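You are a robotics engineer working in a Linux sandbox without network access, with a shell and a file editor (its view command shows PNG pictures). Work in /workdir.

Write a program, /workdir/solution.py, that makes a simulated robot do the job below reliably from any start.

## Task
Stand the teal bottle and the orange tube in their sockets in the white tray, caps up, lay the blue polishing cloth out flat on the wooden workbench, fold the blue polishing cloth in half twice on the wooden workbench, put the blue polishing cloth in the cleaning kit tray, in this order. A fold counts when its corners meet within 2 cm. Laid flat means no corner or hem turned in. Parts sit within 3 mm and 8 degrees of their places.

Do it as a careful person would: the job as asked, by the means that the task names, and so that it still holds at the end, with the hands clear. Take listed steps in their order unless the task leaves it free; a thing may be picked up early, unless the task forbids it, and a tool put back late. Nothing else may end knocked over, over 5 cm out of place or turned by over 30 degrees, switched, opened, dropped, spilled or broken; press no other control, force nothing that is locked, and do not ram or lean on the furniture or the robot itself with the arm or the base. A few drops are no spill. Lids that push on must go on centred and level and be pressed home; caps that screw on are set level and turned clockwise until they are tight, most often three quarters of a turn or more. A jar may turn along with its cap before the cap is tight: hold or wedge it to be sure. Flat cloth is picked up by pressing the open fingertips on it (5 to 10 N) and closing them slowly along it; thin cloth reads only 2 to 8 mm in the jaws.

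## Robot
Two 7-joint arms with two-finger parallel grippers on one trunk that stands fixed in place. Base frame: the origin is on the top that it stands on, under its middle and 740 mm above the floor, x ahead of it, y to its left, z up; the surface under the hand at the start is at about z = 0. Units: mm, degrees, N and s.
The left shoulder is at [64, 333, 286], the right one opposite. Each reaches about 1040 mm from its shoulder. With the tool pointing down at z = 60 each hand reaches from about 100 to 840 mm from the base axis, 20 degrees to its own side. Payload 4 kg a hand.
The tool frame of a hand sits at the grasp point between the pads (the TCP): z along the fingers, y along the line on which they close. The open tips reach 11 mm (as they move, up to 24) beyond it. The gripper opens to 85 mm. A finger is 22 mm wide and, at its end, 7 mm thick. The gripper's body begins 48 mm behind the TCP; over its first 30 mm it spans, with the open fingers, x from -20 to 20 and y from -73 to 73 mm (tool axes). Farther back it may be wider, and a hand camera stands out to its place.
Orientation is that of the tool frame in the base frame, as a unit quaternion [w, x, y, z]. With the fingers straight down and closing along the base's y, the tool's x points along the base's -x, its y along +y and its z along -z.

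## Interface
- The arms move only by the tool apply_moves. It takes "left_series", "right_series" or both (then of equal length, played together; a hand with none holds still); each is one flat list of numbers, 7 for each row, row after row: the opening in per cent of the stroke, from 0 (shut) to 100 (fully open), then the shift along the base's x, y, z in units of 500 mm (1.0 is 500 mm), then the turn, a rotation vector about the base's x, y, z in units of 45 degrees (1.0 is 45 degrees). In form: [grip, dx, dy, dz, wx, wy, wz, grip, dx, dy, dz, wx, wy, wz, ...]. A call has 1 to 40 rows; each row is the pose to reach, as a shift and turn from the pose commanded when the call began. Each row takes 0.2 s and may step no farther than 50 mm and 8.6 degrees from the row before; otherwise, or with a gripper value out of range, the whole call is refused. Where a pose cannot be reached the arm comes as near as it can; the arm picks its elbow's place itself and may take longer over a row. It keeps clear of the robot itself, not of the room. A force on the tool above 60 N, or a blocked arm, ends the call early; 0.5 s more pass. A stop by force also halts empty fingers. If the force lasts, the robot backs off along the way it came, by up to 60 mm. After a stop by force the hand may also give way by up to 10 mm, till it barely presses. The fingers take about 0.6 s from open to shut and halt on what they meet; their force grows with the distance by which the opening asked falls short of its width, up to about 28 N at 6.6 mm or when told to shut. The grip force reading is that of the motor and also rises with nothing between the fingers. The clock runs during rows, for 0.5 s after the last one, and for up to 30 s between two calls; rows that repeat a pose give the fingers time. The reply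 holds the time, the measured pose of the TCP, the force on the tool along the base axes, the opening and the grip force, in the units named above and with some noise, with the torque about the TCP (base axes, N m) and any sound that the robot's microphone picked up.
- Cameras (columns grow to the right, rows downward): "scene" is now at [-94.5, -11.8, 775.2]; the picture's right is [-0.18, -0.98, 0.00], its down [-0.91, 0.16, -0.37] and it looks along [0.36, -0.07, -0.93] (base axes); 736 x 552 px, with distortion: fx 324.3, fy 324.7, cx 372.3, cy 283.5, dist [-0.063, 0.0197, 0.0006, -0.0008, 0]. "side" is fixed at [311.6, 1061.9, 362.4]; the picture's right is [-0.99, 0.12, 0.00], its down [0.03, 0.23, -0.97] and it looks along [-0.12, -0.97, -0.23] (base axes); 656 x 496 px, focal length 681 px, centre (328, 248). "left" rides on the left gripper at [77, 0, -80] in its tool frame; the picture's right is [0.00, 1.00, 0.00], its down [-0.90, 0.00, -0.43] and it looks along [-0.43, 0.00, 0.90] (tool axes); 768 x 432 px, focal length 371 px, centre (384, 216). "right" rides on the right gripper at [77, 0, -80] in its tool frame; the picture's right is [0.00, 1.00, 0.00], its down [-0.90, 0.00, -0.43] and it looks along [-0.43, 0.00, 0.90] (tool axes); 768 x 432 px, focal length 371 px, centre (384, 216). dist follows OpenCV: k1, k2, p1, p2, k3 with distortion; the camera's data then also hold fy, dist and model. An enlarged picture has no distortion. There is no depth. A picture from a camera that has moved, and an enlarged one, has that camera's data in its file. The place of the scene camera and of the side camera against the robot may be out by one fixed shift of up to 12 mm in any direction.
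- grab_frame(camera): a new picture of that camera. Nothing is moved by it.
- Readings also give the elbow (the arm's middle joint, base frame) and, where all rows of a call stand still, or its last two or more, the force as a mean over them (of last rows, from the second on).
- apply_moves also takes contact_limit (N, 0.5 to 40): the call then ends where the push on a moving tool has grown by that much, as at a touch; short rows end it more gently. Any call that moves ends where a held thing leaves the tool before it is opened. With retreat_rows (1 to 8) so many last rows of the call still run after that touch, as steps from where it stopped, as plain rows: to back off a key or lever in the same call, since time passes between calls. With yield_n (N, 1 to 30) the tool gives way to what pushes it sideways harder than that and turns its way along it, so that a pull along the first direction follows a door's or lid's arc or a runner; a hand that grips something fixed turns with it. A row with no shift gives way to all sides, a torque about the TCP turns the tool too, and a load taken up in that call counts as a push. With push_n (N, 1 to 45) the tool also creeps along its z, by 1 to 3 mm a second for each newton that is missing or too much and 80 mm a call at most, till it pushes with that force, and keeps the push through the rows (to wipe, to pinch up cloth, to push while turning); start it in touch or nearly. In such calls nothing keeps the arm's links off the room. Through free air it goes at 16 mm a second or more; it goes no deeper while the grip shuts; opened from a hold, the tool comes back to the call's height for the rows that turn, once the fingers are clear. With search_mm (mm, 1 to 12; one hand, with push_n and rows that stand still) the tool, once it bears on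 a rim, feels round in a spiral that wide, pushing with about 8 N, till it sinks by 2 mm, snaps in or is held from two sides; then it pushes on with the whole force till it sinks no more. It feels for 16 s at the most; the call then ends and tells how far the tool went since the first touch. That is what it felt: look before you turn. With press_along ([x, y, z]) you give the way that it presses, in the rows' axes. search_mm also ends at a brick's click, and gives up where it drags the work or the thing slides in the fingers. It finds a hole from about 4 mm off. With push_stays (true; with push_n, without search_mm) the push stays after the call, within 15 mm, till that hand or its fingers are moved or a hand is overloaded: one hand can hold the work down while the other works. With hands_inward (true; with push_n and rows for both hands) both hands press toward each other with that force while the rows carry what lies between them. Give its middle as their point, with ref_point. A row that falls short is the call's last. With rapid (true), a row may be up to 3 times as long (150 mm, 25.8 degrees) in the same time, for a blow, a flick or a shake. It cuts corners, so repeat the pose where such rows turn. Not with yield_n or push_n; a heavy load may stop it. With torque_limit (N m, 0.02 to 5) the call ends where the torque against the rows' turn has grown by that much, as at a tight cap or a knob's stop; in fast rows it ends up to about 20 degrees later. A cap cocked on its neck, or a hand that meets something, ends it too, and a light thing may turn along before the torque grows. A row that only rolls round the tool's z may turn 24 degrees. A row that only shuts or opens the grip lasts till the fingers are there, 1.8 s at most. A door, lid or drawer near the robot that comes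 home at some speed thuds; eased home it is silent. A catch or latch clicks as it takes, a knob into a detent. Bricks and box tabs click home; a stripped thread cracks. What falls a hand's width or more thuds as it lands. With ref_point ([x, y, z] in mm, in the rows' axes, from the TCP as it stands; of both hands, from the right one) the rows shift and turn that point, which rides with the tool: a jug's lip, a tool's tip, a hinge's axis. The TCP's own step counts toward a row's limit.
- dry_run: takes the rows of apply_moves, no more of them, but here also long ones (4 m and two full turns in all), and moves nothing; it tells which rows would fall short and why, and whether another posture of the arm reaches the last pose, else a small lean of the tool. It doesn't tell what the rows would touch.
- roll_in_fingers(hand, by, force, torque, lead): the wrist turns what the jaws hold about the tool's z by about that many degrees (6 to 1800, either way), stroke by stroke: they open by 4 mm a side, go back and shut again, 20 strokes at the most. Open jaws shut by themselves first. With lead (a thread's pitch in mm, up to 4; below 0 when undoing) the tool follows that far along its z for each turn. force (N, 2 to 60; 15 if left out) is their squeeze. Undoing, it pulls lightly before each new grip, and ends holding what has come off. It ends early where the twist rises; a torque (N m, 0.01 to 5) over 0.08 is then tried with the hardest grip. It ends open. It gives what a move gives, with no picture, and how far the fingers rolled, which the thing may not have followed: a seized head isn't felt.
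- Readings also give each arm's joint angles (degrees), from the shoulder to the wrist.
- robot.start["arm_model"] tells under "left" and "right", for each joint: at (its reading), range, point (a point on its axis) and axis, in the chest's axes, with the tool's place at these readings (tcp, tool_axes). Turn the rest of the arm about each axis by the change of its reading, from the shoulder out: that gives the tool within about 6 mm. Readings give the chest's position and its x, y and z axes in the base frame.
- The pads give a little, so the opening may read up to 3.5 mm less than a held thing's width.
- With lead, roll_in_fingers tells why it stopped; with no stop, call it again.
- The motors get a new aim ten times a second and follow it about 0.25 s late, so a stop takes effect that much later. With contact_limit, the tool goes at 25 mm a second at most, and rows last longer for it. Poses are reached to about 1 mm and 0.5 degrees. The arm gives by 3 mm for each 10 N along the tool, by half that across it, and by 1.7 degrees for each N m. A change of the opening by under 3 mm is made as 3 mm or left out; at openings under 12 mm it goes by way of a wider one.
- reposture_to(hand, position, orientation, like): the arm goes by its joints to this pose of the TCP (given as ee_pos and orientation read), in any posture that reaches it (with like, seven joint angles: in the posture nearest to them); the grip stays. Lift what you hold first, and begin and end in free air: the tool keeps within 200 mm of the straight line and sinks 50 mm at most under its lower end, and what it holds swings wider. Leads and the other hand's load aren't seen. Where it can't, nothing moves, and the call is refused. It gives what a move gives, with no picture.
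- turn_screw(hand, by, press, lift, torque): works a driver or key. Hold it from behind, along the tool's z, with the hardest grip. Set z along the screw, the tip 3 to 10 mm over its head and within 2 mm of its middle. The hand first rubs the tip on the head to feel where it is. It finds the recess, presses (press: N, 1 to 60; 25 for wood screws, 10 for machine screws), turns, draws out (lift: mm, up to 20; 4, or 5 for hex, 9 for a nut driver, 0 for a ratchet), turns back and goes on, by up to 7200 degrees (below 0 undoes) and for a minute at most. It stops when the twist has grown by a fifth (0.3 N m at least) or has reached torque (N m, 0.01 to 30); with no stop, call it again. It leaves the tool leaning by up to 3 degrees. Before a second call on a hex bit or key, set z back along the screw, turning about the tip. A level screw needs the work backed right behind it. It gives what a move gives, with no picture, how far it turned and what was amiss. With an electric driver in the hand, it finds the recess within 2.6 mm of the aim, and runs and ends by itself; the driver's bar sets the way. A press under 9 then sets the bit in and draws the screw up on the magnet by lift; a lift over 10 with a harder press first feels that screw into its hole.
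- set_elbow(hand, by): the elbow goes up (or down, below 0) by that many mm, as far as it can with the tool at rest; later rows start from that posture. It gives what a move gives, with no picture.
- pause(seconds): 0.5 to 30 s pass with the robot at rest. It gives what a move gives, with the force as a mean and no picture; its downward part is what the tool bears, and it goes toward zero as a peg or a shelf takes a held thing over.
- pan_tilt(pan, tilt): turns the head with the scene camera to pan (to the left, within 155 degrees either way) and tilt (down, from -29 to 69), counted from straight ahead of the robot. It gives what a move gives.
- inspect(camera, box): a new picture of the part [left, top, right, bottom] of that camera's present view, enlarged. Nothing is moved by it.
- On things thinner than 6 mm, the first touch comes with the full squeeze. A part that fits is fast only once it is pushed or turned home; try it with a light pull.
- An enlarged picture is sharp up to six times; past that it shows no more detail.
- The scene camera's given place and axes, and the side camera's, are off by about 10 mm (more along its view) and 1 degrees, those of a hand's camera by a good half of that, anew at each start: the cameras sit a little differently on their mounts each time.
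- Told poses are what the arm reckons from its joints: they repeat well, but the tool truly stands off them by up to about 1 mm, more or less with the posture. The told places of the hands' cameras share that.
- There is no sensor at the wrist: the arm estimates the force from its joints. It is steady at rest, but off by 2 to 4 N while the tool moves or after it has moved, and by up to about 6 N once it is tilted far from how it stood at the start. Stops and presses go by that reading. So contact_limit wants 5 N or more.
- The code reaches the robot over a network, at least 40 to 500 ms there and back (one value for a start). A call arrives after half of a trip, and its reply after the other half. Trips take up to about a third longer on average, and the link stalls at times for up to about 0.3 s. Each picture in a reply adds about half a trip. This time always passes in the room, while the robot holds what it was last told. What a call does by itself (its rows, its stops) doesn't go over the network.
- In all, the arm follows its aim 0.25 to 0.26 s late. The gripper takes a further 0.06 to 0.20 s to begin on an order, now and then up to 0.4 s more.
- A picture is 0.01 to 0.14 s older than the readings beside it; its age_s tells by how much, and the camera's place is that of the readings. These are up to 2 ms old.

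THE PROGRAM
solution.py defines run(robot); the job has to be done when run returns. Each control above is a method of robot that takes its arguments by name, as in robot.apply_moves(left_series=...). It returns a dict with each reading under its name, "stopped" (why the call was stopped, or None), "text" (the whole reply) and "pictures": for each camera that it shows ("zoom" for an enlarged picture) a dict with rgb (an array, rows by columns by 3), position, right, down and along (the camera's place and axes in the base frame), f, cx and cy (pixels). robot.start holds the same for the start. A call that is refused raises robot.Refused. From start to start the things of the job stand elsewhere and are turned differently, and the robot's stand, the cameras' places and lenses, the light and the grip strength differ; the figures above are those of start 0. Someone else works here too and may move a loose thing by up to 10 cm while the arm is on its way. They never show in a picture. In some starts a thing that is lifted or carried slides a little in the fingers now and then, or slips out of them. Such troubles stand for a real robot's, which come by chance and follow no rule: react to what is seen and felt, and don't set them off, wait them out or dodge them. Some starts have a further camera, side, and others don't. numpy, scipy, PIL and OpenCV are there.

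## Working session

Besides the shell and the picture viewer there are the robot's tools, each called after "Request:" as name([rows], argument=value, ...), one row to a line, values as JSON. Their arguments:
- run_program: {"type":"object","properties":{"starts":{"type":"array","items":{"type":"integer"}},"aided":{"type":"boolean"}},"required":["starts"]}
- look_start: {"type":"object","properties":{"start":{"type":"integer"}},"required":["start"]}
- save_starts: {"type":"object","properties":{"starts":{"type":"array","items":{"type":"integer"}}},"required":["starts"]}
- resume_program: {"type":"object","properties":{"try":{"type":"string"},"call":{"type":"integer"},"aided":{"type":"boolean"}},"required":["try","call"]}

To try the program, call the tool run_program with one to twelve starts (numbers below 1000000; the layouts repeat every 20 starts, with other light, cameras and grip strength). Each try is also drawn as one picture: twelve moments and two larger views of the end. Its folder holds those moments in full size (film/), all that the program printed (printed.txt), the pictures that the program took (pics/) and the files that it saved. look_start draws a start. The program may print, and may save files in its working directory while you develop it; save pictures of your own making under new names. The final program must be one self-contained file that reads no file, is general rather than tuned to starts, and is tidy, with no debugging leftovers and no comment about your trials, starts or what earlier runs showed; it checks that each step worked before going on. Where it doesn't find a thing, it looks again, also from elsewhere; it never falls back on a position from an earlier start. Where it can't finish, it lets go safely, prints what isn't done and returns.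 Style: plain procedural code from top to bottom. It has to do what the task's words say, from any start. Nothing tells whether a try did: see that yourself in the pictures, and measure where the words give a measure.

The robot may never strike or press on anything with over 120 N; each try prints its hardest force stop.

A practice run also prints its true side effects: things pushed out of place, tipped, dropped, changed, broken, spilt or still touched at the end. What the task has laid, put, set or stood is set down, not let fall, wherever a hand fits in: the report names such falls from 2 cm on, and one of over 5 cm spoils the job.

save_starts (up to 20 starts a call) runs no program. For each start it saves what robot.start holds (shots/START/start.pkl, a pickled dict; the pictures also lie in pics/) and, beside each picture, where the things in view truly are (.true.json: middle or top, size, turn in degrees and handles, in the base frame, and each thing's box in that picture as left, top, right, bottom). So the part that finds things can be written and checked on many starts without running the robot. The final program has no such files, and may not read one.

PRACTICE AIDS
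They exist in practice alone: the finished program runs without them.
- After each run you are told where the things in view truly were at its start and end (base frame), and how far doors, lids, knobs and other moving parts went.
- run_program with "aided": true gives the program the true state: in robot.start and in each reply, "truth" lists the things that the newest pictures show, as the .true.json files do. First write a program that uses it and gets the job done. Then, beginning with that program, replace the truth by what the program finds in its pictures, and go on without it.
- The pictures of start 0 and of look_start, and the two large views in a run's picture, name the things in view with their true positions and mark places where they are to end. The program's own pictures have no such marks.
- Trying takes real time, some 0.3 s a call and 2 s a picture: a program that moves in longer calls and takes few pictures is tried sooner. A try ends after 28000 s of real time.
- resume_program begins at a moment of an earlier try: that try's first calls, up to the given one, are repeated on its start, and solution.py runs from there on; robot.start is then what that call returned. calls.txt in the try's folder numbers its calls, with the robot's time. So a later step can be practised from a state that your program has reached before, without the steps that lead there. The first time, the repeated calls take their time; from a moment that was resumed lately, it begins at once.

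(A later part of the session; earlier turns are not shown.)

Request:
run_program(starts=[41,42,43,45,46,48,49,56,57,52,24,55], aided=true)

```text
start 41: the program ran to its end; ended at 169 s after 80 calls; force stops 0; side effects: none; picture: runs/041_start41/film.png
truly, at the start (base frame, mm): teal mist bottle middle [442.0, -202.0, 16.0], turned -94.0 degrees; orange swab tube middle [330.0, -205.0, 9.0], turned 0.0 degrees; blue polishing cloth middle [364.0, 90.0, 16.0], its own corners [[296.0, 162.0, 13.0], [351.0, 89.0, 1.0], [385.0, -76.0, 1.0], [431.0, 176.0, 1.0]], 36% lying open; wooden workbench top [339.0, -135.0, 0.0], turned 90.0 degrees; cleaning kit tray top [340.0, -353.0, 4.0], turned 90.0 degrees; cleaning kit tray middle [340.0, -385.0, 15.0], turned -90.0 degrees
truly, at the end (base frame, mm): teal mist bottle middle [438.0, -232.0, 16.0], turned 84.0 degrees; orange swab tube middle [330.0, -205.0, 9.0], turned 0.0 degrees; blue polishing cloth middle [343.0, -365.0, 13.0], its own corners [[412.0, -429.0, 29.0], [395.0, -398.0, 5.0], [403.0, -424.0, 5.0], [405.0, -429.0, 22.0]], 22% lying open; wooden workbench top [339.0, -135.0, 0.0], turned 90.0 degrees; cleaning kit tray top [340.0, -353.0, 4.0], turned 90.0 degrees; cleaning kit tray middle [340.0, -385.0, 15.0], turned -90.0 degrees; purple t-shirt middle [469.0, -717.0, 44.0], its own corners (two of the hem, then the upper outer ends) [[562.0, -709.0, 4.0], [458.0, -736.0, 2.0], [549.0, -589.0, 12.0], [537.0, -777.0, 1.0]], the middle of its top edge [358.0, -686.0, 4.0], 12% lying open
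V {'spread': 50}
shape [288. 292. 292. 289.] 18 wall 742
flat 291 184 1 293 -107 7 582 -106 1 568 172 1 sides 277 291 289 278 open 0.96 top 12.0
pinched far-near L 0 (127 127) R 6 (133 126)
shape [301. 146. 295. 145.] 8 wall 742
half L -2 -10 1 R 0 -4 0 at 479 186 480 -106
held [4.6, 4.2]
shape [147. 147. 152. 152.] 8 wall 742
quarters x 3 0 0 1 y -14 0 -8 -13 z 17 1 1 11 = 14 / 21 t124
held [6.5, 7.2]
Tpinched x 7 0 -1 -1 y -1 0 -8 -4 z 17 1 1 14 = 10 / 19 t146
Thang x 11 0 1 2 y -39 0 -20 -32 z 65 52 54 64 = 40 / 42 t154
Tlaid x 17 0 7 10 y -34 0 -26 -32 z 26 5 5 20 = 38 / 43 t157
reach 81
shape [131. 149. 116. 153.] 9 wall 742
True
in tray x 17 0 8 10 y -31 0 -26 -31 z 29 5 5 22 = 35 / 42 t168

start 42: the program ran to its end; ended at 207 s after 85 calls; force stops 0; side effects: none; picture: runs/041_start42/film.png
truly, at the start (base frame, mm): teal mist bottle middle [444.0, -187.0, 16.0], turned -95.0 degrees; orange swab tube middle [330.0, -205.0, 9.0], turned 0.0 degrees; blue polishing cloth middle [364.0, 90.0, 16.0], its own corners [[296.0, 162.0, 13.0], [351.0, 89.0, 1.0], [385.0, -77.0, 1.0], [431.0, 175.0, 1.0]], 36% lying open; wooden workbench top [339.0, -135.0, 0.0], turned 90.0 degrees; cleaning kit tray top [340.0, -354.0, 4.0], turned 90.0 degrees
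truly, at the end (base frame, mm): teal mist bottle middle [434.0, -231.0, 16.0], turned 76.0 degrees; orange swab tube middle [330.0, -205.0, 9.0], turned 0.0 degrees; blue polishing cloth middle [339.0, -374.0, 12.0], its own corners [[415.0, -412.0, 24.0], [350.0, -384.0, 5.0], [410.0, -443.0, 5.0], [404.0, -430.0, 11.0]], 22% lying open; wooden workbench top [339.0, -135.0, 0.0], turned 90.0 degrees; cleaning kit tray top [340.0, -354.0, 4.0], turned 90.0 degrees; cleaning kit tray middle [340.0, -385.0, 15.0], turned -90.0 degrees; purple t-shirt middle [468.0, -718.0, 44.0], its own corners (two of the hem, then the upper outer ends) [[562.0, -710.0, 4.0], [458.0, -737.0, 2.0], [549.0, -589.0, 12.0], [537.0, -777.0, 1.0]], the middle of its top edge [358.0, -686.0, 4.0], 12% lying open
V {}
shape [286. 285. 287. 292.] 16 wall 742
flat 305 209 6 285 -82 6 569 -108 1 575 176 2 sides 272 292 285 284 open 0.97 top 14.0
pinched far-near L -3 (123 126) R -5 (123 128)
shape [298. 144. 292. 146.] 7 wall 742
half L -7 -11 1 R -3 -10 0 at 478 186 479 -106
held [3.2, 10.5]
chewed [3.2, 10.8]
chewed [3.2, 10.8]
chewed [3.2, 2.4]
shape [155. 147. 145. 153.] 12 wall 742
quarters x 8 0 -3 0 y 9 0 -9 5 z 16 1 1 4 = 21 / 25 t162
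held [6.8, 11.6]
Tpinched x 3 0 -2 -4 y 17 0 -8 4 z 19 1 1 5 = 25 / 31 t181
Thang x 50 0 42 35 y -29 0 -17 -22 z 70 5 32 51 = 57 / 86 t190
Tlaid x 64 0 57 51 y -29 0 -61 -47 z 23 5 5 12 = 83 / 83 t195
reach 95
shape [126. 147. 125. 150.] 16 wall 742
True
in tray x 65 0 60 54 y -28 0 -59 -46 z 24 5 5 11 = 84 / 84 t205

start 43: the program ran to its end; ended at 221 s after 89 calls; force stops 0; side effects: none; picture: runs/041_start43/film.png
truly, at the start (base frame, mm): teal mist bottle middle [437.0, -155.0, 16.0], turned -85.0 degrees; orange swab tube middle [330.0, -155.0, 9.0], turned 0.0 degrees; blue polishing cloth middle [364.0, 140.0, 16.0], its own corners [[296.0, 212.0, 13.0], [351.0, 139.0, 1.0], [385.0, -26.0, 1.0], [430.0, 226.0, 1.0]], 36% lying open; wooden workbench top [339.0, -85.0, 0.0], turned 90.0 degrees; cleaning kit tray top [340.0, -303.0, 4.0], turned 90.0 degrees; cleaning kit tray middle [340.0, -335.0, 15.0], turned -90.0 degrees
truly, at the end (base frame, mm): teal mist bottle middle [435.0, -164.0, 16.0], turned -90.0 degrees; orange swab tube middle [329.0, -152.0, 9.0], turned -1.0 degrees; blue polishing cloth middle [341.0, -314.0, 13.0], its own corners [[418.0, -384.0, 15.0], [401.0, -359.0, 5.0], [401.0, -372.0, 5.0], [411.0, -388.0, 8.0]], 22% lying open; wooden workbench top [339.0, -85.0, 0.0], turned 90.0 degrees; cleaning kit tray top [339.0, -288.0, 4.0], turned 89.0 degrees; cleaning kit tray middle [338.0, -319.0, 15.0], turned -91.0 degrees; purple t-shirt middle [469.0, -667.0, 44.0], its own corners (two of the hem, then the upper outer ends) [[562.0, -659.0, 4.0], [458.0, -686.0, 2.0], [549.0, -539.0, 12.0], [537.0, -727.0, 1.0]], the middle of its top edge [358.0, -636.0, 4.0], 12% lying open
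V {'w1': 32, 'spread': 50}
shape [292. 290. 285. 289.] 12 wall 742
flat 305 212 4 288 -78 7 570 -103 1 581 182 1 sides 278 291 283 285 open 0.97 top 12.0
pinched far-near L 0 (127 127) R 0 (128 128)
shape [307. 143. 292. 151.] 12 wall 742
half L 3 -17 0 R -1 -13 0 at 476 199 478 -92
held [11.2, 12.8]
chewed [10.8, 12.4]
chewed [10.8, 12.0]
chewed [10.8, 6.4]
shape [159. 152. 166. 152.] 11 wall 742
quarters x 6 0 0 13 y -35 0 -15 -28 z 5 1 1 11 = 35 / 35 t169
held [6.8, 6.0]
Tpinched x 13 0 0 14 y -24 0 -13 -27 z 10 1 1 8 = 30 / 31 t192
Thang x 12 0 -4 7 y -32 0 -7 -24 z 54 70 57 47 = 34 / 37 t202
Tlaid x 19 0 1 11 y -20 0 -10 -26 z 13 5 5 6 = 28 / 28 t207
reach 86
shape [140. 149. 110. 153.] 7 wall 742
True
in tray x 17 0 0 10 y -25 0 -13 -29 z 15 5 5 8 = 30 / 31 t219

start 45: the program ran to its end; ended at 169 s after 83 calls; force stops 0; side effects: none; picture: runs/041_start45/film.png
truly, at the start (base frame, mm): teal mist bottle middle [422.0, -195.0, 16.0], turned -93.0 degrees; orange swab tube middle [330.0, -205.0, 9.0], turned 0.0 degrees; blue polishing cloth middle [364.0, 90.0, 16.0], its own corners [[296.0, 162.0, 13.0], [351.0, 89.0, 1.0], [385.0, -76.0, 1.0], [431.0, 176.0, 1.0]], 36% lying open; wooden workbench top [339.0, -135.0, 0.0], turned 90.0 degrees; cleaning kit tray top [340.0, -353.0, 4.0], turned 90.0 degrees; cleaning kit tray middle [340.0, -385.0, 15.0], turned -90.0 degrees
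truly, at the end (base frame, mm): teal mist bottle middle [420.0, -223.0, 16.0], turned 85.0 degrees; orange swab tube middle [330.0, -205.0, 9.0], turned 0.0 degrees; blue polishing cloth middle [340.0, -374.0, 14.0], its own corners [[414.0, -444.0, 23.0], [389.0, -409.0, 5.0], [398.0, -439.0, 5.0], [408.0, -442.0, 8.0]], 23% lying open; wooden workbench top [339.0, -135.0, 0.0], turned 90.0 degrees; cleaning kit tray top [340.0, -353.0, 4.0], turned 90.0 degrees; cleaning kit tray middle [340.0, -385.0, 15.0], turned -90.0 degrees; purple t-shirt middle [469.0, -717.0, 44.0], its own corners (two of the hem, then the upper outer ends) [[562.0, -709.0, 4.0], [458.0, -736.0, 2.0], [549.0, -589.0, 12.0], [537.0, -777.0, 1.0]], the middle of its top edge [358.0, -686.0, 4.0], 12% lying open
V {'w': 54}
shape [286. 288. 289. 292.] 11 wall 744
flat 298 205 1 283 -88 5 569 -100 1 571 175 1 sides 275 293 286 275 open 0.96 top 15.0
pinched far-near L -3 (124 127) R -2 (127 129)
shape [299. 144. 292. 146.] 9 wall 744
half L -5 -12 1 R -2 -5 0 at 479 188 479 -104
held [2.8, 4.0]
shape [148. 149. 155. 152.] 12 wall 744
quarters x 6 0 -3 5 y -13 0 -8 -14 z 18 1 1 4 = 14 / 22 t127
held [11.2, 6.8]
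Tpinched x 8 0 -2 5 y -6 0 -8 -13 z 19 1 1 4 = 13 / 20 t145
Thang x 15 0 2 9 y -37 0 -7 -23 z 58 45 48 50 = 39 / 41 t155
Tlaid x 21 0 6 15 y -33 0 -24 -29 z 25 5 5 9 = 39 / 43 t158
reach 97
shape [137. 145. 122. 156.] 10 wall 744
True
in tray x 25 0 9 19 y -35 0 -30 -33 z 23 5 5 8 = 43 / 46 t168

start 46: the program ran to its end; ended at 193 s after 81 calls; force stops 0; side effects: none; picture: runs/041_start46/film.png
truly, at the start (base frame, mm): teal mist bottle middle [459.0, -197.0, 16.0], turned -87.0 degrees; orange swab tube middle [330.0, -205.0, 9.0], turned 0.0 degrees; blue polishing cloth middle [364.0, 90.0, 16.0], its own corners [[296.0, 162.0, 13.0], [351.0, 89.0, 1.0], [385.0, -76.0, 1.0], [431.0, 176.0, 1.0]], 36% lying open; wooden workbench top [339.0, -135.0, 0.0], turned 90.0 degrees; cleaning kit tray top [340.0, -353.0, 4.0], turned 90.0 degrees; cleaning kit tray middle [340.0, -385.0, 15.0], turned -90.0 degrees
truly, at the end (base frame, mm): teal mist bottle middle [458.0, -231.0, 16.0], turned -91.0 degrees; orange swab tube middle [330.0, -205.0, 9.0], turned 0.0 degrees; blue polishing cloth middle [342.0, -367.0, 14.0], its own corners [[408.0, -424.0, 23.0], [392.0, -402.0, 5.0], [408.0, -426.0, 5.0], [398.0, -438.0, 14.0]], 21% lying open; wooden workbench top [339.0, -135.0, 0.0], turned 90.0 degrees; cleaning kit tray top [340.0, -352.0, 4.0], turned 90.0 degrees; cleaning kit tray middle [340.0, -384.0, 15.0], turned -90.0 degrees; purple t-shirt middle [469.0, -717.0, 44.0], its own corners (two of the hem, then the upper outer ends) [[562.0, -709.0, 4.0], [458.0, -736.0, 2.0], [549.0, -589.0, 12.0], [537.0, -777.0, 1.0]], the middle of its top edge [358.0, -686.0, 4.0], 12% lying open
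V {'w1': 32, 'w': 70, 'spread': 56}
shape [286. 289. 289. 290.] 11 wall 746
flat 291 199 2 284 -95 6 564 -110 1 566 176 1 sides 276 294 280 286 open 0.97 top 14.0
pinched far-near L -9 (123 132) R -5 (124 129)
shape [299. 146. 288. 146.] 8 wall 746
half L -2 -9 1 R -4 -8 0 at 479 186 479 -107
held [2.9, 4.8]
shape [151. 145. 147. 147.] 5 wall 746
quarters x -7 0 0 -10 y -8 0 -7 -11 z 14 1 1 6 = 14 / 16 t146
held [11.3, 6.0]
Tpinched x -3 0 -1 -11 y 6 0 -7 -9 z 15 1 1 9 = 17 / 19 t166
Thang x 1 0 2 -10 y -32 0 -19 -24 z 65 40 44 46 = 32 / 40 t176
Tlaid x 18 0 19 8 y -21 0 -23 -36 z 23 5 5 14 = 36 / 37 t180
reach 86
shape [126. 151. 121. 147.] 12 wall 746
True
in tray x 16 0 16 6 y -22 0 -24 -36 z 23 5 5 14 = 36 / 37 t192

start 48: the program ran to its end; ended at 180 s after 88 calls; force stops 0; side effects: none; picture: runs/041_start48/film.png
truly, at the start (base frame, mm): teal mist bottle middle [463.0, -199.0, 16.0], turned -87.0 degrees; orange swab tube middle [330.0, -205.0, 9.0], turned 0.0 degrees; blue polishing cloth middle [364.0, 90.0, 16.0], its own corners [[296.0, 162.0, 13.0], [351.0, 89.0, 1.0], [385.0, -76.0, 1.0], [431.0, 176.0, 1.0]], 36% lying open; wooden workbench top [339.0, -135.0, 0.0], turned 90.0 degrees; cleaning kit tray top [340.0, -353.0, 4.0], turned 90.0 degrees; cleaning kit tray middle [340.0, -385.0, 15.0], turned -90.0 degrees
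truly, at the end (base frame, mm): teal mist bottle middle [464.0, -233.0, 16.0], turned 91.0 degrees; orange swab tube middle [330.0, -205.0, 9.0], turned 0.0 degrees; blue polishing cloth middle [341.0, -372.0, 13.0], its own corners [[419.0, -432.0, 13.0], [376.0, -416.0, 5.0], [402.0, -419.0, 5.0], [416.0, -431.0, 8.0]], 24% lying open; wooden workbench top [339.0, -135.0, 0.0], turned 90.0 degrees; cleaning kit tray top [340.0, -353.0, 4.0], turned 90.0 degrees; cleaning kit tray middle [340.0, -385.0, 15.0], turned -90.0 degrees; purple t-shirt middle [469.0, -717.0, 44.0], its own corners (two of the hem, then the upper outer ends) [[562.0, -709.0, 4.0], [458.0, -736.0, 2.0], [549.0, -589.0, 12.0], [537.0, -777.0, 1.0]], the middle of its top edge [358.0, -686.0, 4.0], 12% lying open
V {'rim': 2, 'lt': 30}
shape [287. 288. 289. 293.] 9 wall 746
flat 297 205 1 282 -89 6 565 -108 10 572 176 2 sides 277 294 284 284 open 0.97 top 15.0
pinched far-near L -3 (125 128) R -4 (124 128)
shape [296. 145. 292. 146.] 7 wall 746
half L -4 -10 1 R -5 -6 7 at 479 188 480 -106
held [2.3, 3.6]
shape [148. 146. 147. 154.] 4 wall 746
quarters x 8 0 -2 9 y -10 0 -7 -3 z 12 1 1 4 = 12 / 16 t136
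held [4.3, 10.6]
Tpinched x 4 0 -2 6 y -4 0 -4 2 z 11 1 1 4 = 10 / 11 t153
Thang x 23 0 13 23 y -26 0 -10 -18 z 64 40 43 61 = 34 / 42 t167
Tlaid x 39 0 25 37 y -14 0 -3 -13 z 16 5 5 12 = 41 / 42 t170
reach 92
shape [133. 148. 138. 154.] 7 wall 746
True
in tray x 43 0 26 40 y -16 0 -3 -15 z 13 5 5 8 = 45 / 46 t179

start 49: the program ran to its end; ended at 145 s after 62 calls; force stops 0; side effects: none; picture: runs/041_start49/film.png
truly, at the start (base frame, mm): teal mist bottle middle [476.0, -201.0, 16.0], turned -79.0 degrees; orange swab tube middle [330.0, -205.0, 9.0], turned 0.0 degrees; blue polishing cloth middle [364.0, 90.0, 16.0], its own corners [[296.0, 162.0, 13.0], [351.0, 89.0, 1.0], [385.0, -76.0, 1.0], [431.0, 176.0, 1.0]], 36% lying open; wooden workbench top [339.0, -135.0, 0.0], turned 90.0 degrees; cleaning kit tray top [340.0, -353.0, 4.0], turned 90.0 degrees; cleaning kit tray middle [340.0, -385.0, 15.0], turned -90.0 degrees
truly, at the end (base frame, mm): teal mist bottle middle [480.0, -226.0, 16.0], turned -82.0 degrees; orange swab tube middle [330.0, -205.0, 9.0], turned 0.0 degrees; blue polishing cloth middle [421.0, -68.0, 3.0], its own corners [[470.0, -82.0, 4.0], [477.0, -132.0, 1.0], [472.0, -143.0, 1.0], [471.0, -158.0, 12.0]], 28% lying open; wooden workbench top [339.0, -135.0, 0.0], turned 90.0 degrees; cleaning kit tray top [340.0, -353.0, 4.0], turned 90.0 degrees; cleaning kit tray middle [340.0, -385.0, 15.0], turned -90.0 degrees
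V {'w1': 32, 'push': 14, 'spread': 50}
shape [285. 284. 286. 293.] 13 wall 744
flat 298 204 5 284 -90 6 567 -107 1 568 178 1 sides 271 294 284 285 open 0.96 top 14.0
pinched far-near L -7 (123 131) R -5 (126 131)
shape [297. 144. 288. 146.] 8 wall 744
half L -6 -9 1 R -5 -8 0 at 479 186 480 -107
held [3.6, 8.8]
chewed [3.6, 2.8]
shape [168. 148. 150. 148.] 13 wall 744
quarters x -7 0 -5 -6 y 50 0 -11 -26 z 4 1 1 12 = 76 / 76 t144

start 56: the program ran to its end; ended at 170 s after 84 calls; force stops 0; side effects: none; picture: runs/041_start56/film.png
truly, at the start (base frame, mm): teal mist bottle middle [467.0, -196.0, 16.0], turned -96.0 degrees; orange swab tube middle [330.0, -205.0, 9.0], turned 0.0 degrees; blue polishing cloth middle [364.0, 90.0, 16.0], its own corners [[296.0, 162.0, 13.0], [351.0, 89.0, 1.0], [385.0, -77.0, 1.0], [431.0, 175.0, 1.0]], 36% lying open; wooden workbench top [339.0, -135.0, 0.0], turned 90.0 degrees; cleaning kit tray top [340.0, -354.0, 4.0], turned 90.0 degrees
truly, at the end (base frame, mm): teal mist bottle middle [469.0, -229.0, 16.0], turned -91.0 degrees; orange swab tube middle [330.0, -205.0, 9.0], turned 0.0 degrees; blue polishing cloth middle [339.0, -363.0, 14.0], its own corners [[419.0, -417.0, 14.0], [375.0, -400.0, 5.0], [390.0, -443.0, 5.0], [382.0, -443.0, 14.0]], 23% lying open; wooden workbench top [339.0, -135.0, 0.0], turned 90.0 degrees; cleaning kit tray top [339.0, -347.0, 4.0], turned 89.0 degrees; cleaning kit tray middle [339.0, -379.0, 15.0], turned -91.0 degrees; purple t-shirt middle [468.0, -718.0, 44.0], its own corners (two of the hem, then the upper outer ends) [[562.0, -710.0, 4.0], [458.0, -737.0, 2.0], [549.0, -589.0, 12.0], [537.0, -777.0, 1.0]], the middle of its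 top edge [358.0, -686.0, 4.0], 12% lying open
V {'w': 54, 'rim': 4, 'spread': 44}
shape [286. 287. 289. 292.] 11 wall 742
flat 304 208 5 286 -85 6 569 -108 1 577 176 1 sides 275 294 284 284 open 0.97 top 12.0
pinched far-near L 0 (126 126) R -4 (124 129)
shape [298. 145. 293. 148.] 8 wall 740
half L -1 -11 1 R 0 -8 0 at 476 187 476 -107
held [3.2, 10.4]
chewed [3.2, 2.4]
shape [157. 146. 145. 160.] 11 wall 740
quarters x 16 0 -1 8 y 3 0 -9 -4 z 17 1 1 15 = 20 / 26 t126
held [4.1, 6.0]
Tpinched x 22 0 -2 3 y 31 0 -8 -1 z 16 1 1 14 = 45 / 48 t144
Thang x 52 0 10 10 y -25 0 -11 -27 z 73 29 38 48 = 57 / 72 t155
Tlaid x 47 0 17 9 y -15 0 -42 -42 z 12 5 5 14 = 49 / 49 t158
reach 92
shape [141. 173. 133. 121.] 23 wall 740
True
in tray x 44 0 15 7 y -17 0 -43 -43 z 14 5 5 14 = 47 / 48 t169

start 57: the program ran to its end; ended at 166 s after 80 calls; force stops 0; side effects: none; picture: runs/041_start57/film.png
truly, at the start (base frame, mm): teal mist bottle middle [364.0, -238.0, 16.0], turned -89.0 degrees; orange swab tube middle [280.0, -255.0, 9.0], turned 0.0 degrees; blue polishing cloth middle [314.0, 40.0, 16.0], its own corners [[246.0, 112.0, 13.0], [301.0, 39.0, 1.0], [335.0, -127.0, 1.0], [381.0, 125.0, 1.0]], 36% lying open; wooden workbench top [289.0, -185.0, 0.0], turned 90.0 degrees; cleaning kit tray top [290.0, -404.0, 4.0], turned 90.0 degrees; cleaning kit tray middle [290.0, -435.0, 15.0], turned -90.0 degrees
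truly, at the end (base frame, mm): teal mist bottle middle [364.0, -238.0, 16.0], turned -89.0 degrees; orange swab tube middle [280.0, -255.0, 9.0], turned 0.0 degrees; blue polishing cloth middle [289.0, -401.0, 12.0], its own corners [[354.0, -471.0, 21.0], [328.0, -444.0, 5.0], [344.0, -470.0, 5.0], [349.0, -472.0, 11.0]], 22% lying open; wooden workbench top [289.0, -185.0, 0.0], turned 90.0 degrees; cleaning kit tray top [290.0, -403.0, 4.0], turned 90.0 degrees; cleaning kit tray middle [290.0, -435.0, 15.0], turned -90.0 degrees; purple t-shirt middle [418.0, -768.0, 44.0], its own corners (two of the hem, then the upper outer ends) [[512.0, -760.0, 4.0], [408.0, -787.0, 2.0], [499.0, -639.0, 12.0], [487.0, -827.0, 1.0]], the middle of its top edge [308.0, -736.0, 4.0], 12% lying open
V {'spread': 50, 'back': -52}
shape [287. 286. 289. 292.] 11 wall 694
flat 305 197 2 281 -94 6 563 -124 9 573 159 1 sides 271 292 284 283 open 0.96 top 15.0
pinched far-near L -6 (121 127) R -5 (123 129)
shape [298. 145. 289. 146.] 7 wall 694
half L -6 -11 1 R -4 -10 5 at 479 173 478 -119
held [2.3, 3.6]
shape [142. 148. 152. 146.] 5 wall 694
quarters x -6 0 -1 -4 y -20 0 -12 -18 z 18 1 2 3 = 20 / 26 t128
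held [6.3, 6.7]
Tpinched x 0 0 -3 -4 y -4 0 -10 -12 z 19 1 3 6 = 12 / 18 t143
Thang x 19 0 4 7 y -25 0 -8 -14 z 66 52 55 58 = 31 / 34 t151
Tlaid x 18 0 9 12 y -34 0 -30 -33 z 17 5 5 9 = 38 / 40 t154
reach 81
shape [134. 145. 122. 147.] 6 wall 694
True
in tray x 26 0 16 21 y -27 0 -26 -28 z 21 5 5 11 = 37 / 40 t165

start 52: the program ran to its end; ended at 180 s after 87 calls; force stops 0; side effects: none; picture: runs/041_start52/film.png
truly, at the start (base frame, mm): teal mist bottle middle [436.0, -203.0, 16.0], turned -101.0 degrees; orange swab tube middle [330.0, -205.0, 9.0], turned 0.0 degrees; blue polishing cloth middle [364.0, 90.0, 16.0], its own corners [[296.0, 162.0, 13.0], [351.0, 89.0, 1.0], [385.0, -76.0, 1.0], [431.0, 176.0, 1.0]], 36% lying open; wooden workbench top [339.0, -135.0, 0.0], turned 90.0 degrees; cleaning kit tray top [340.0, -353.0, 4.0], turned 90.0 degrees; cleaning kit tray middle [340.0, -385.0, 15.0], turned -90.0 degrees
truly, at the end (base frame, mm): teal mist bottle middle [431.0, -227.0, 16.0], turned -103.0 degrees; orange swab tube middle [330.0, -205.0, 9.0], turned 0.0 degrees; blue polishing cloth middle [332.0, -372.0, 15.0], its own corners [[393.0, -453.0, 5.0], [333.0, -331.0, 4.0], [366.0, -413.0, 5.0], [382.0, -450.0, 5.0]], 20% lying open; wooden workbench top [339.0, -135.0, 0.0], turned 90.0 degrees; cleaning kit tray top [340.0, -353.0, 4.0], turned 90.0 degrees; cleaning kit tray middle [340.0, -385.0, 15.0], turned -90.0 degrees; purple t-shirt middle [469.0, -717.0, 44.0], its own corners (two of the hem, then the upper outer ends) [[562.0, -709.0, 4.0], [458.0, -736.0, 2.0], [549.0, -589.0, 12.0], [537.0, -777.0, 1.0]], the middle of its top edge [358.0, -686.0, 4.0], 12% lying open
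V {'w1': 32, 'lt': 30}
shape [289. 289. 286. 293.] 10 wall 746
flat 295 198 1 285 -92 5 570 -107 1 571 176 1 sides 277 290 285 283 open 0.97 top 15.0
pinched far-near L -5 (126 132) R 0 (128 128)
shape [298. 144. 288. 147.] 9 wall 746
half L -4 -8 1 R -1 -6 0 at 480 189 478 -103
held [6.4, 3.3]
chewed [5.9, 3.3]
chewed [4.8, 3.3]
shape [160. 151. 154. 142.] 6 wall 746
quarters x 1 0 -1 -4 y -35 0 -7 -34 z 11 1 1 9 = 35 / 36 t143
held [6.8, 12.3]
Tpinched x 3 0 -1 -4 y -28 0 -6 -28 z 10 1 1 10 = 28 / 29 t157
Thang x 30 0 5 12 y -26 0 -6 -22 z 44 39 50 34 = 39 / 40 t168
Tlaid x 63 0 35 52 y -115 0 -75 -111 z 5 4 5 6 = 131 / 131 t171
reach 102
False
in tray x 60 0 33 49 y -122 0 -82 -119 z 5 4 5 5 = 135 / 135 t180

start 24: the program ran to its end; ended at 135 s after 58 calls; force stops 0; side effects: none; picture: runs/041_start24/film.png
truly, at the start (base frame, mm): teal mist bottle middle [468.0, -188.0, 16.0], turned -97.0 degrees; orange swab tube middle [330.0, -205.0, 9.0], turned 0.0 degrees; blue polishing cloth middle [364.0, 90.0, 16.0], its own corners [[296.0, 162.0, 13.0], [351.0, 89.0, 1.0], [385.0, -76.0, 1.0], [431.0, 176.0, 1.0]], 36% lying open; wooden workbench top [339.0, -135.0, 0.0], turned 90.0 degrees; cleaning kit tray top [340.0, -353.0, 4.0], turned 90.0 degrees; cleaning kit tray middle [340.0, -385.0, 15.0], turned -90.0 degrees
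truly, at the end (base frame, mm): teal mist bottle middle [300.0, -487.0, 58.0], turned -19.0 degrees; orange swab tube middle [390.0, -488.0, 36.0], turned -12.0 degrees; blue polishing cloth middle [364.0, 90.0, 16.0], its own corners [[296.0, 162.0, 13.0], [351.0, 89.0, 1.0], [385.0, -76.0, 1.0], [431.0, 176.0, 1.0]], 36% lying open; wooden workbench top [339.0, -135.0, 0.0], turned 90.0 degrees; cleaning kit tray top [340.0, -354.0, 4.0], turned 90.0 degrees; cleaning kit tray middle [340.0, -385.0, 15.0], turned -90.0 degrees; purple t-shirt middle [469.0, -717.0, 44.0], its own corners (two of the hem, then the upper outer ends) [[562.0, -709.0, 4.0], [458.0, -736.0, 2.0], [549.0, -589.0, 12.0], [537.0, -777.0, 1.0]], the middle of its top edge [358.0, -686.0, 4.0], 12% lying open
V parts
left [-0.   0.2  0.8]
stands orange [0.19 1.  ]
stood orange 81.7
left [-0.9  0.2 -2.1]
stands teal [0.35 1.  ]
stood teal 134.0

start 55: the program ran to its end; ended at 117 s after 52 calls; force stops 0; side effects: none; picture: runs/041_start55/film.png
truly, at the start (base frame, mm): teal mist bottle middle [464.0, -209.0, 16.0], turned -90.0 degrees; orange swab tube middle [330.0, -205.0, 9.0], turned 0.0 degrees; blue polishing cloth middle [364.0, 90.0, 16.0], its own corners [[296.0, 162.0, 13.0], [351.0, 89.0, 1.0], [385.0, -76.0, 1.0], [431.0, 176.0, 1.0]], 36% lying open; wooden workbench top [339.0, -135.0, 0.0], turned 90.0 degrees; cleaning kit tray top [340.0, -353.0, 4.0], turned 90.0 degrees; cleaning kit tray middle [340.0, -385.0, 15.0], turned -90.0 degrees
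truly, at the end (base frame, mm): teal mist bottle middle [300.0, -487.0, 58.0], turned -15.0 degrees; orange swab tube middle [390.0, -487.0, 36.0], turned -15.0 degrees; blue polishing cloth middle [364.0, 90.0, 16.0], its own corners [[296.0, 162.0, 13.0], [351.0, 89.0, 1.0], [385.0, -76.0, 1.0], [431.0, 176.0, 1.0]], 36% lying open; wooden workbench top [339.0, -135.0, 0.0], turned 90.0 degrees; cleaning kit tray top [340.0, -354.0, 4.0], turned 90.0 degrees; cleaning kit tray middle [340.0, -385.0, 15.0], turned -90.0 degrees; purple t-shirt middle [469.0, -717.0, 44.0], its own corners (two of the hem, then the upper outer ends) [[562.0, -709.0, 4.0], [458.0, -736.0, 2.0], [549.0, -589.0, 12.0], [537.0, -777.0, 1.0]], the middle of its top edge [358.0, -686.0, 4.0], 12% lying open
V parts
left [ 0.2 -0.2 -1.4]
stands orange [0.29 1.  ]
stood orange 71.3
left [-0.1  0.  -1.3]
stands teal [0.41 1.  ]
stood teal 116.6
```

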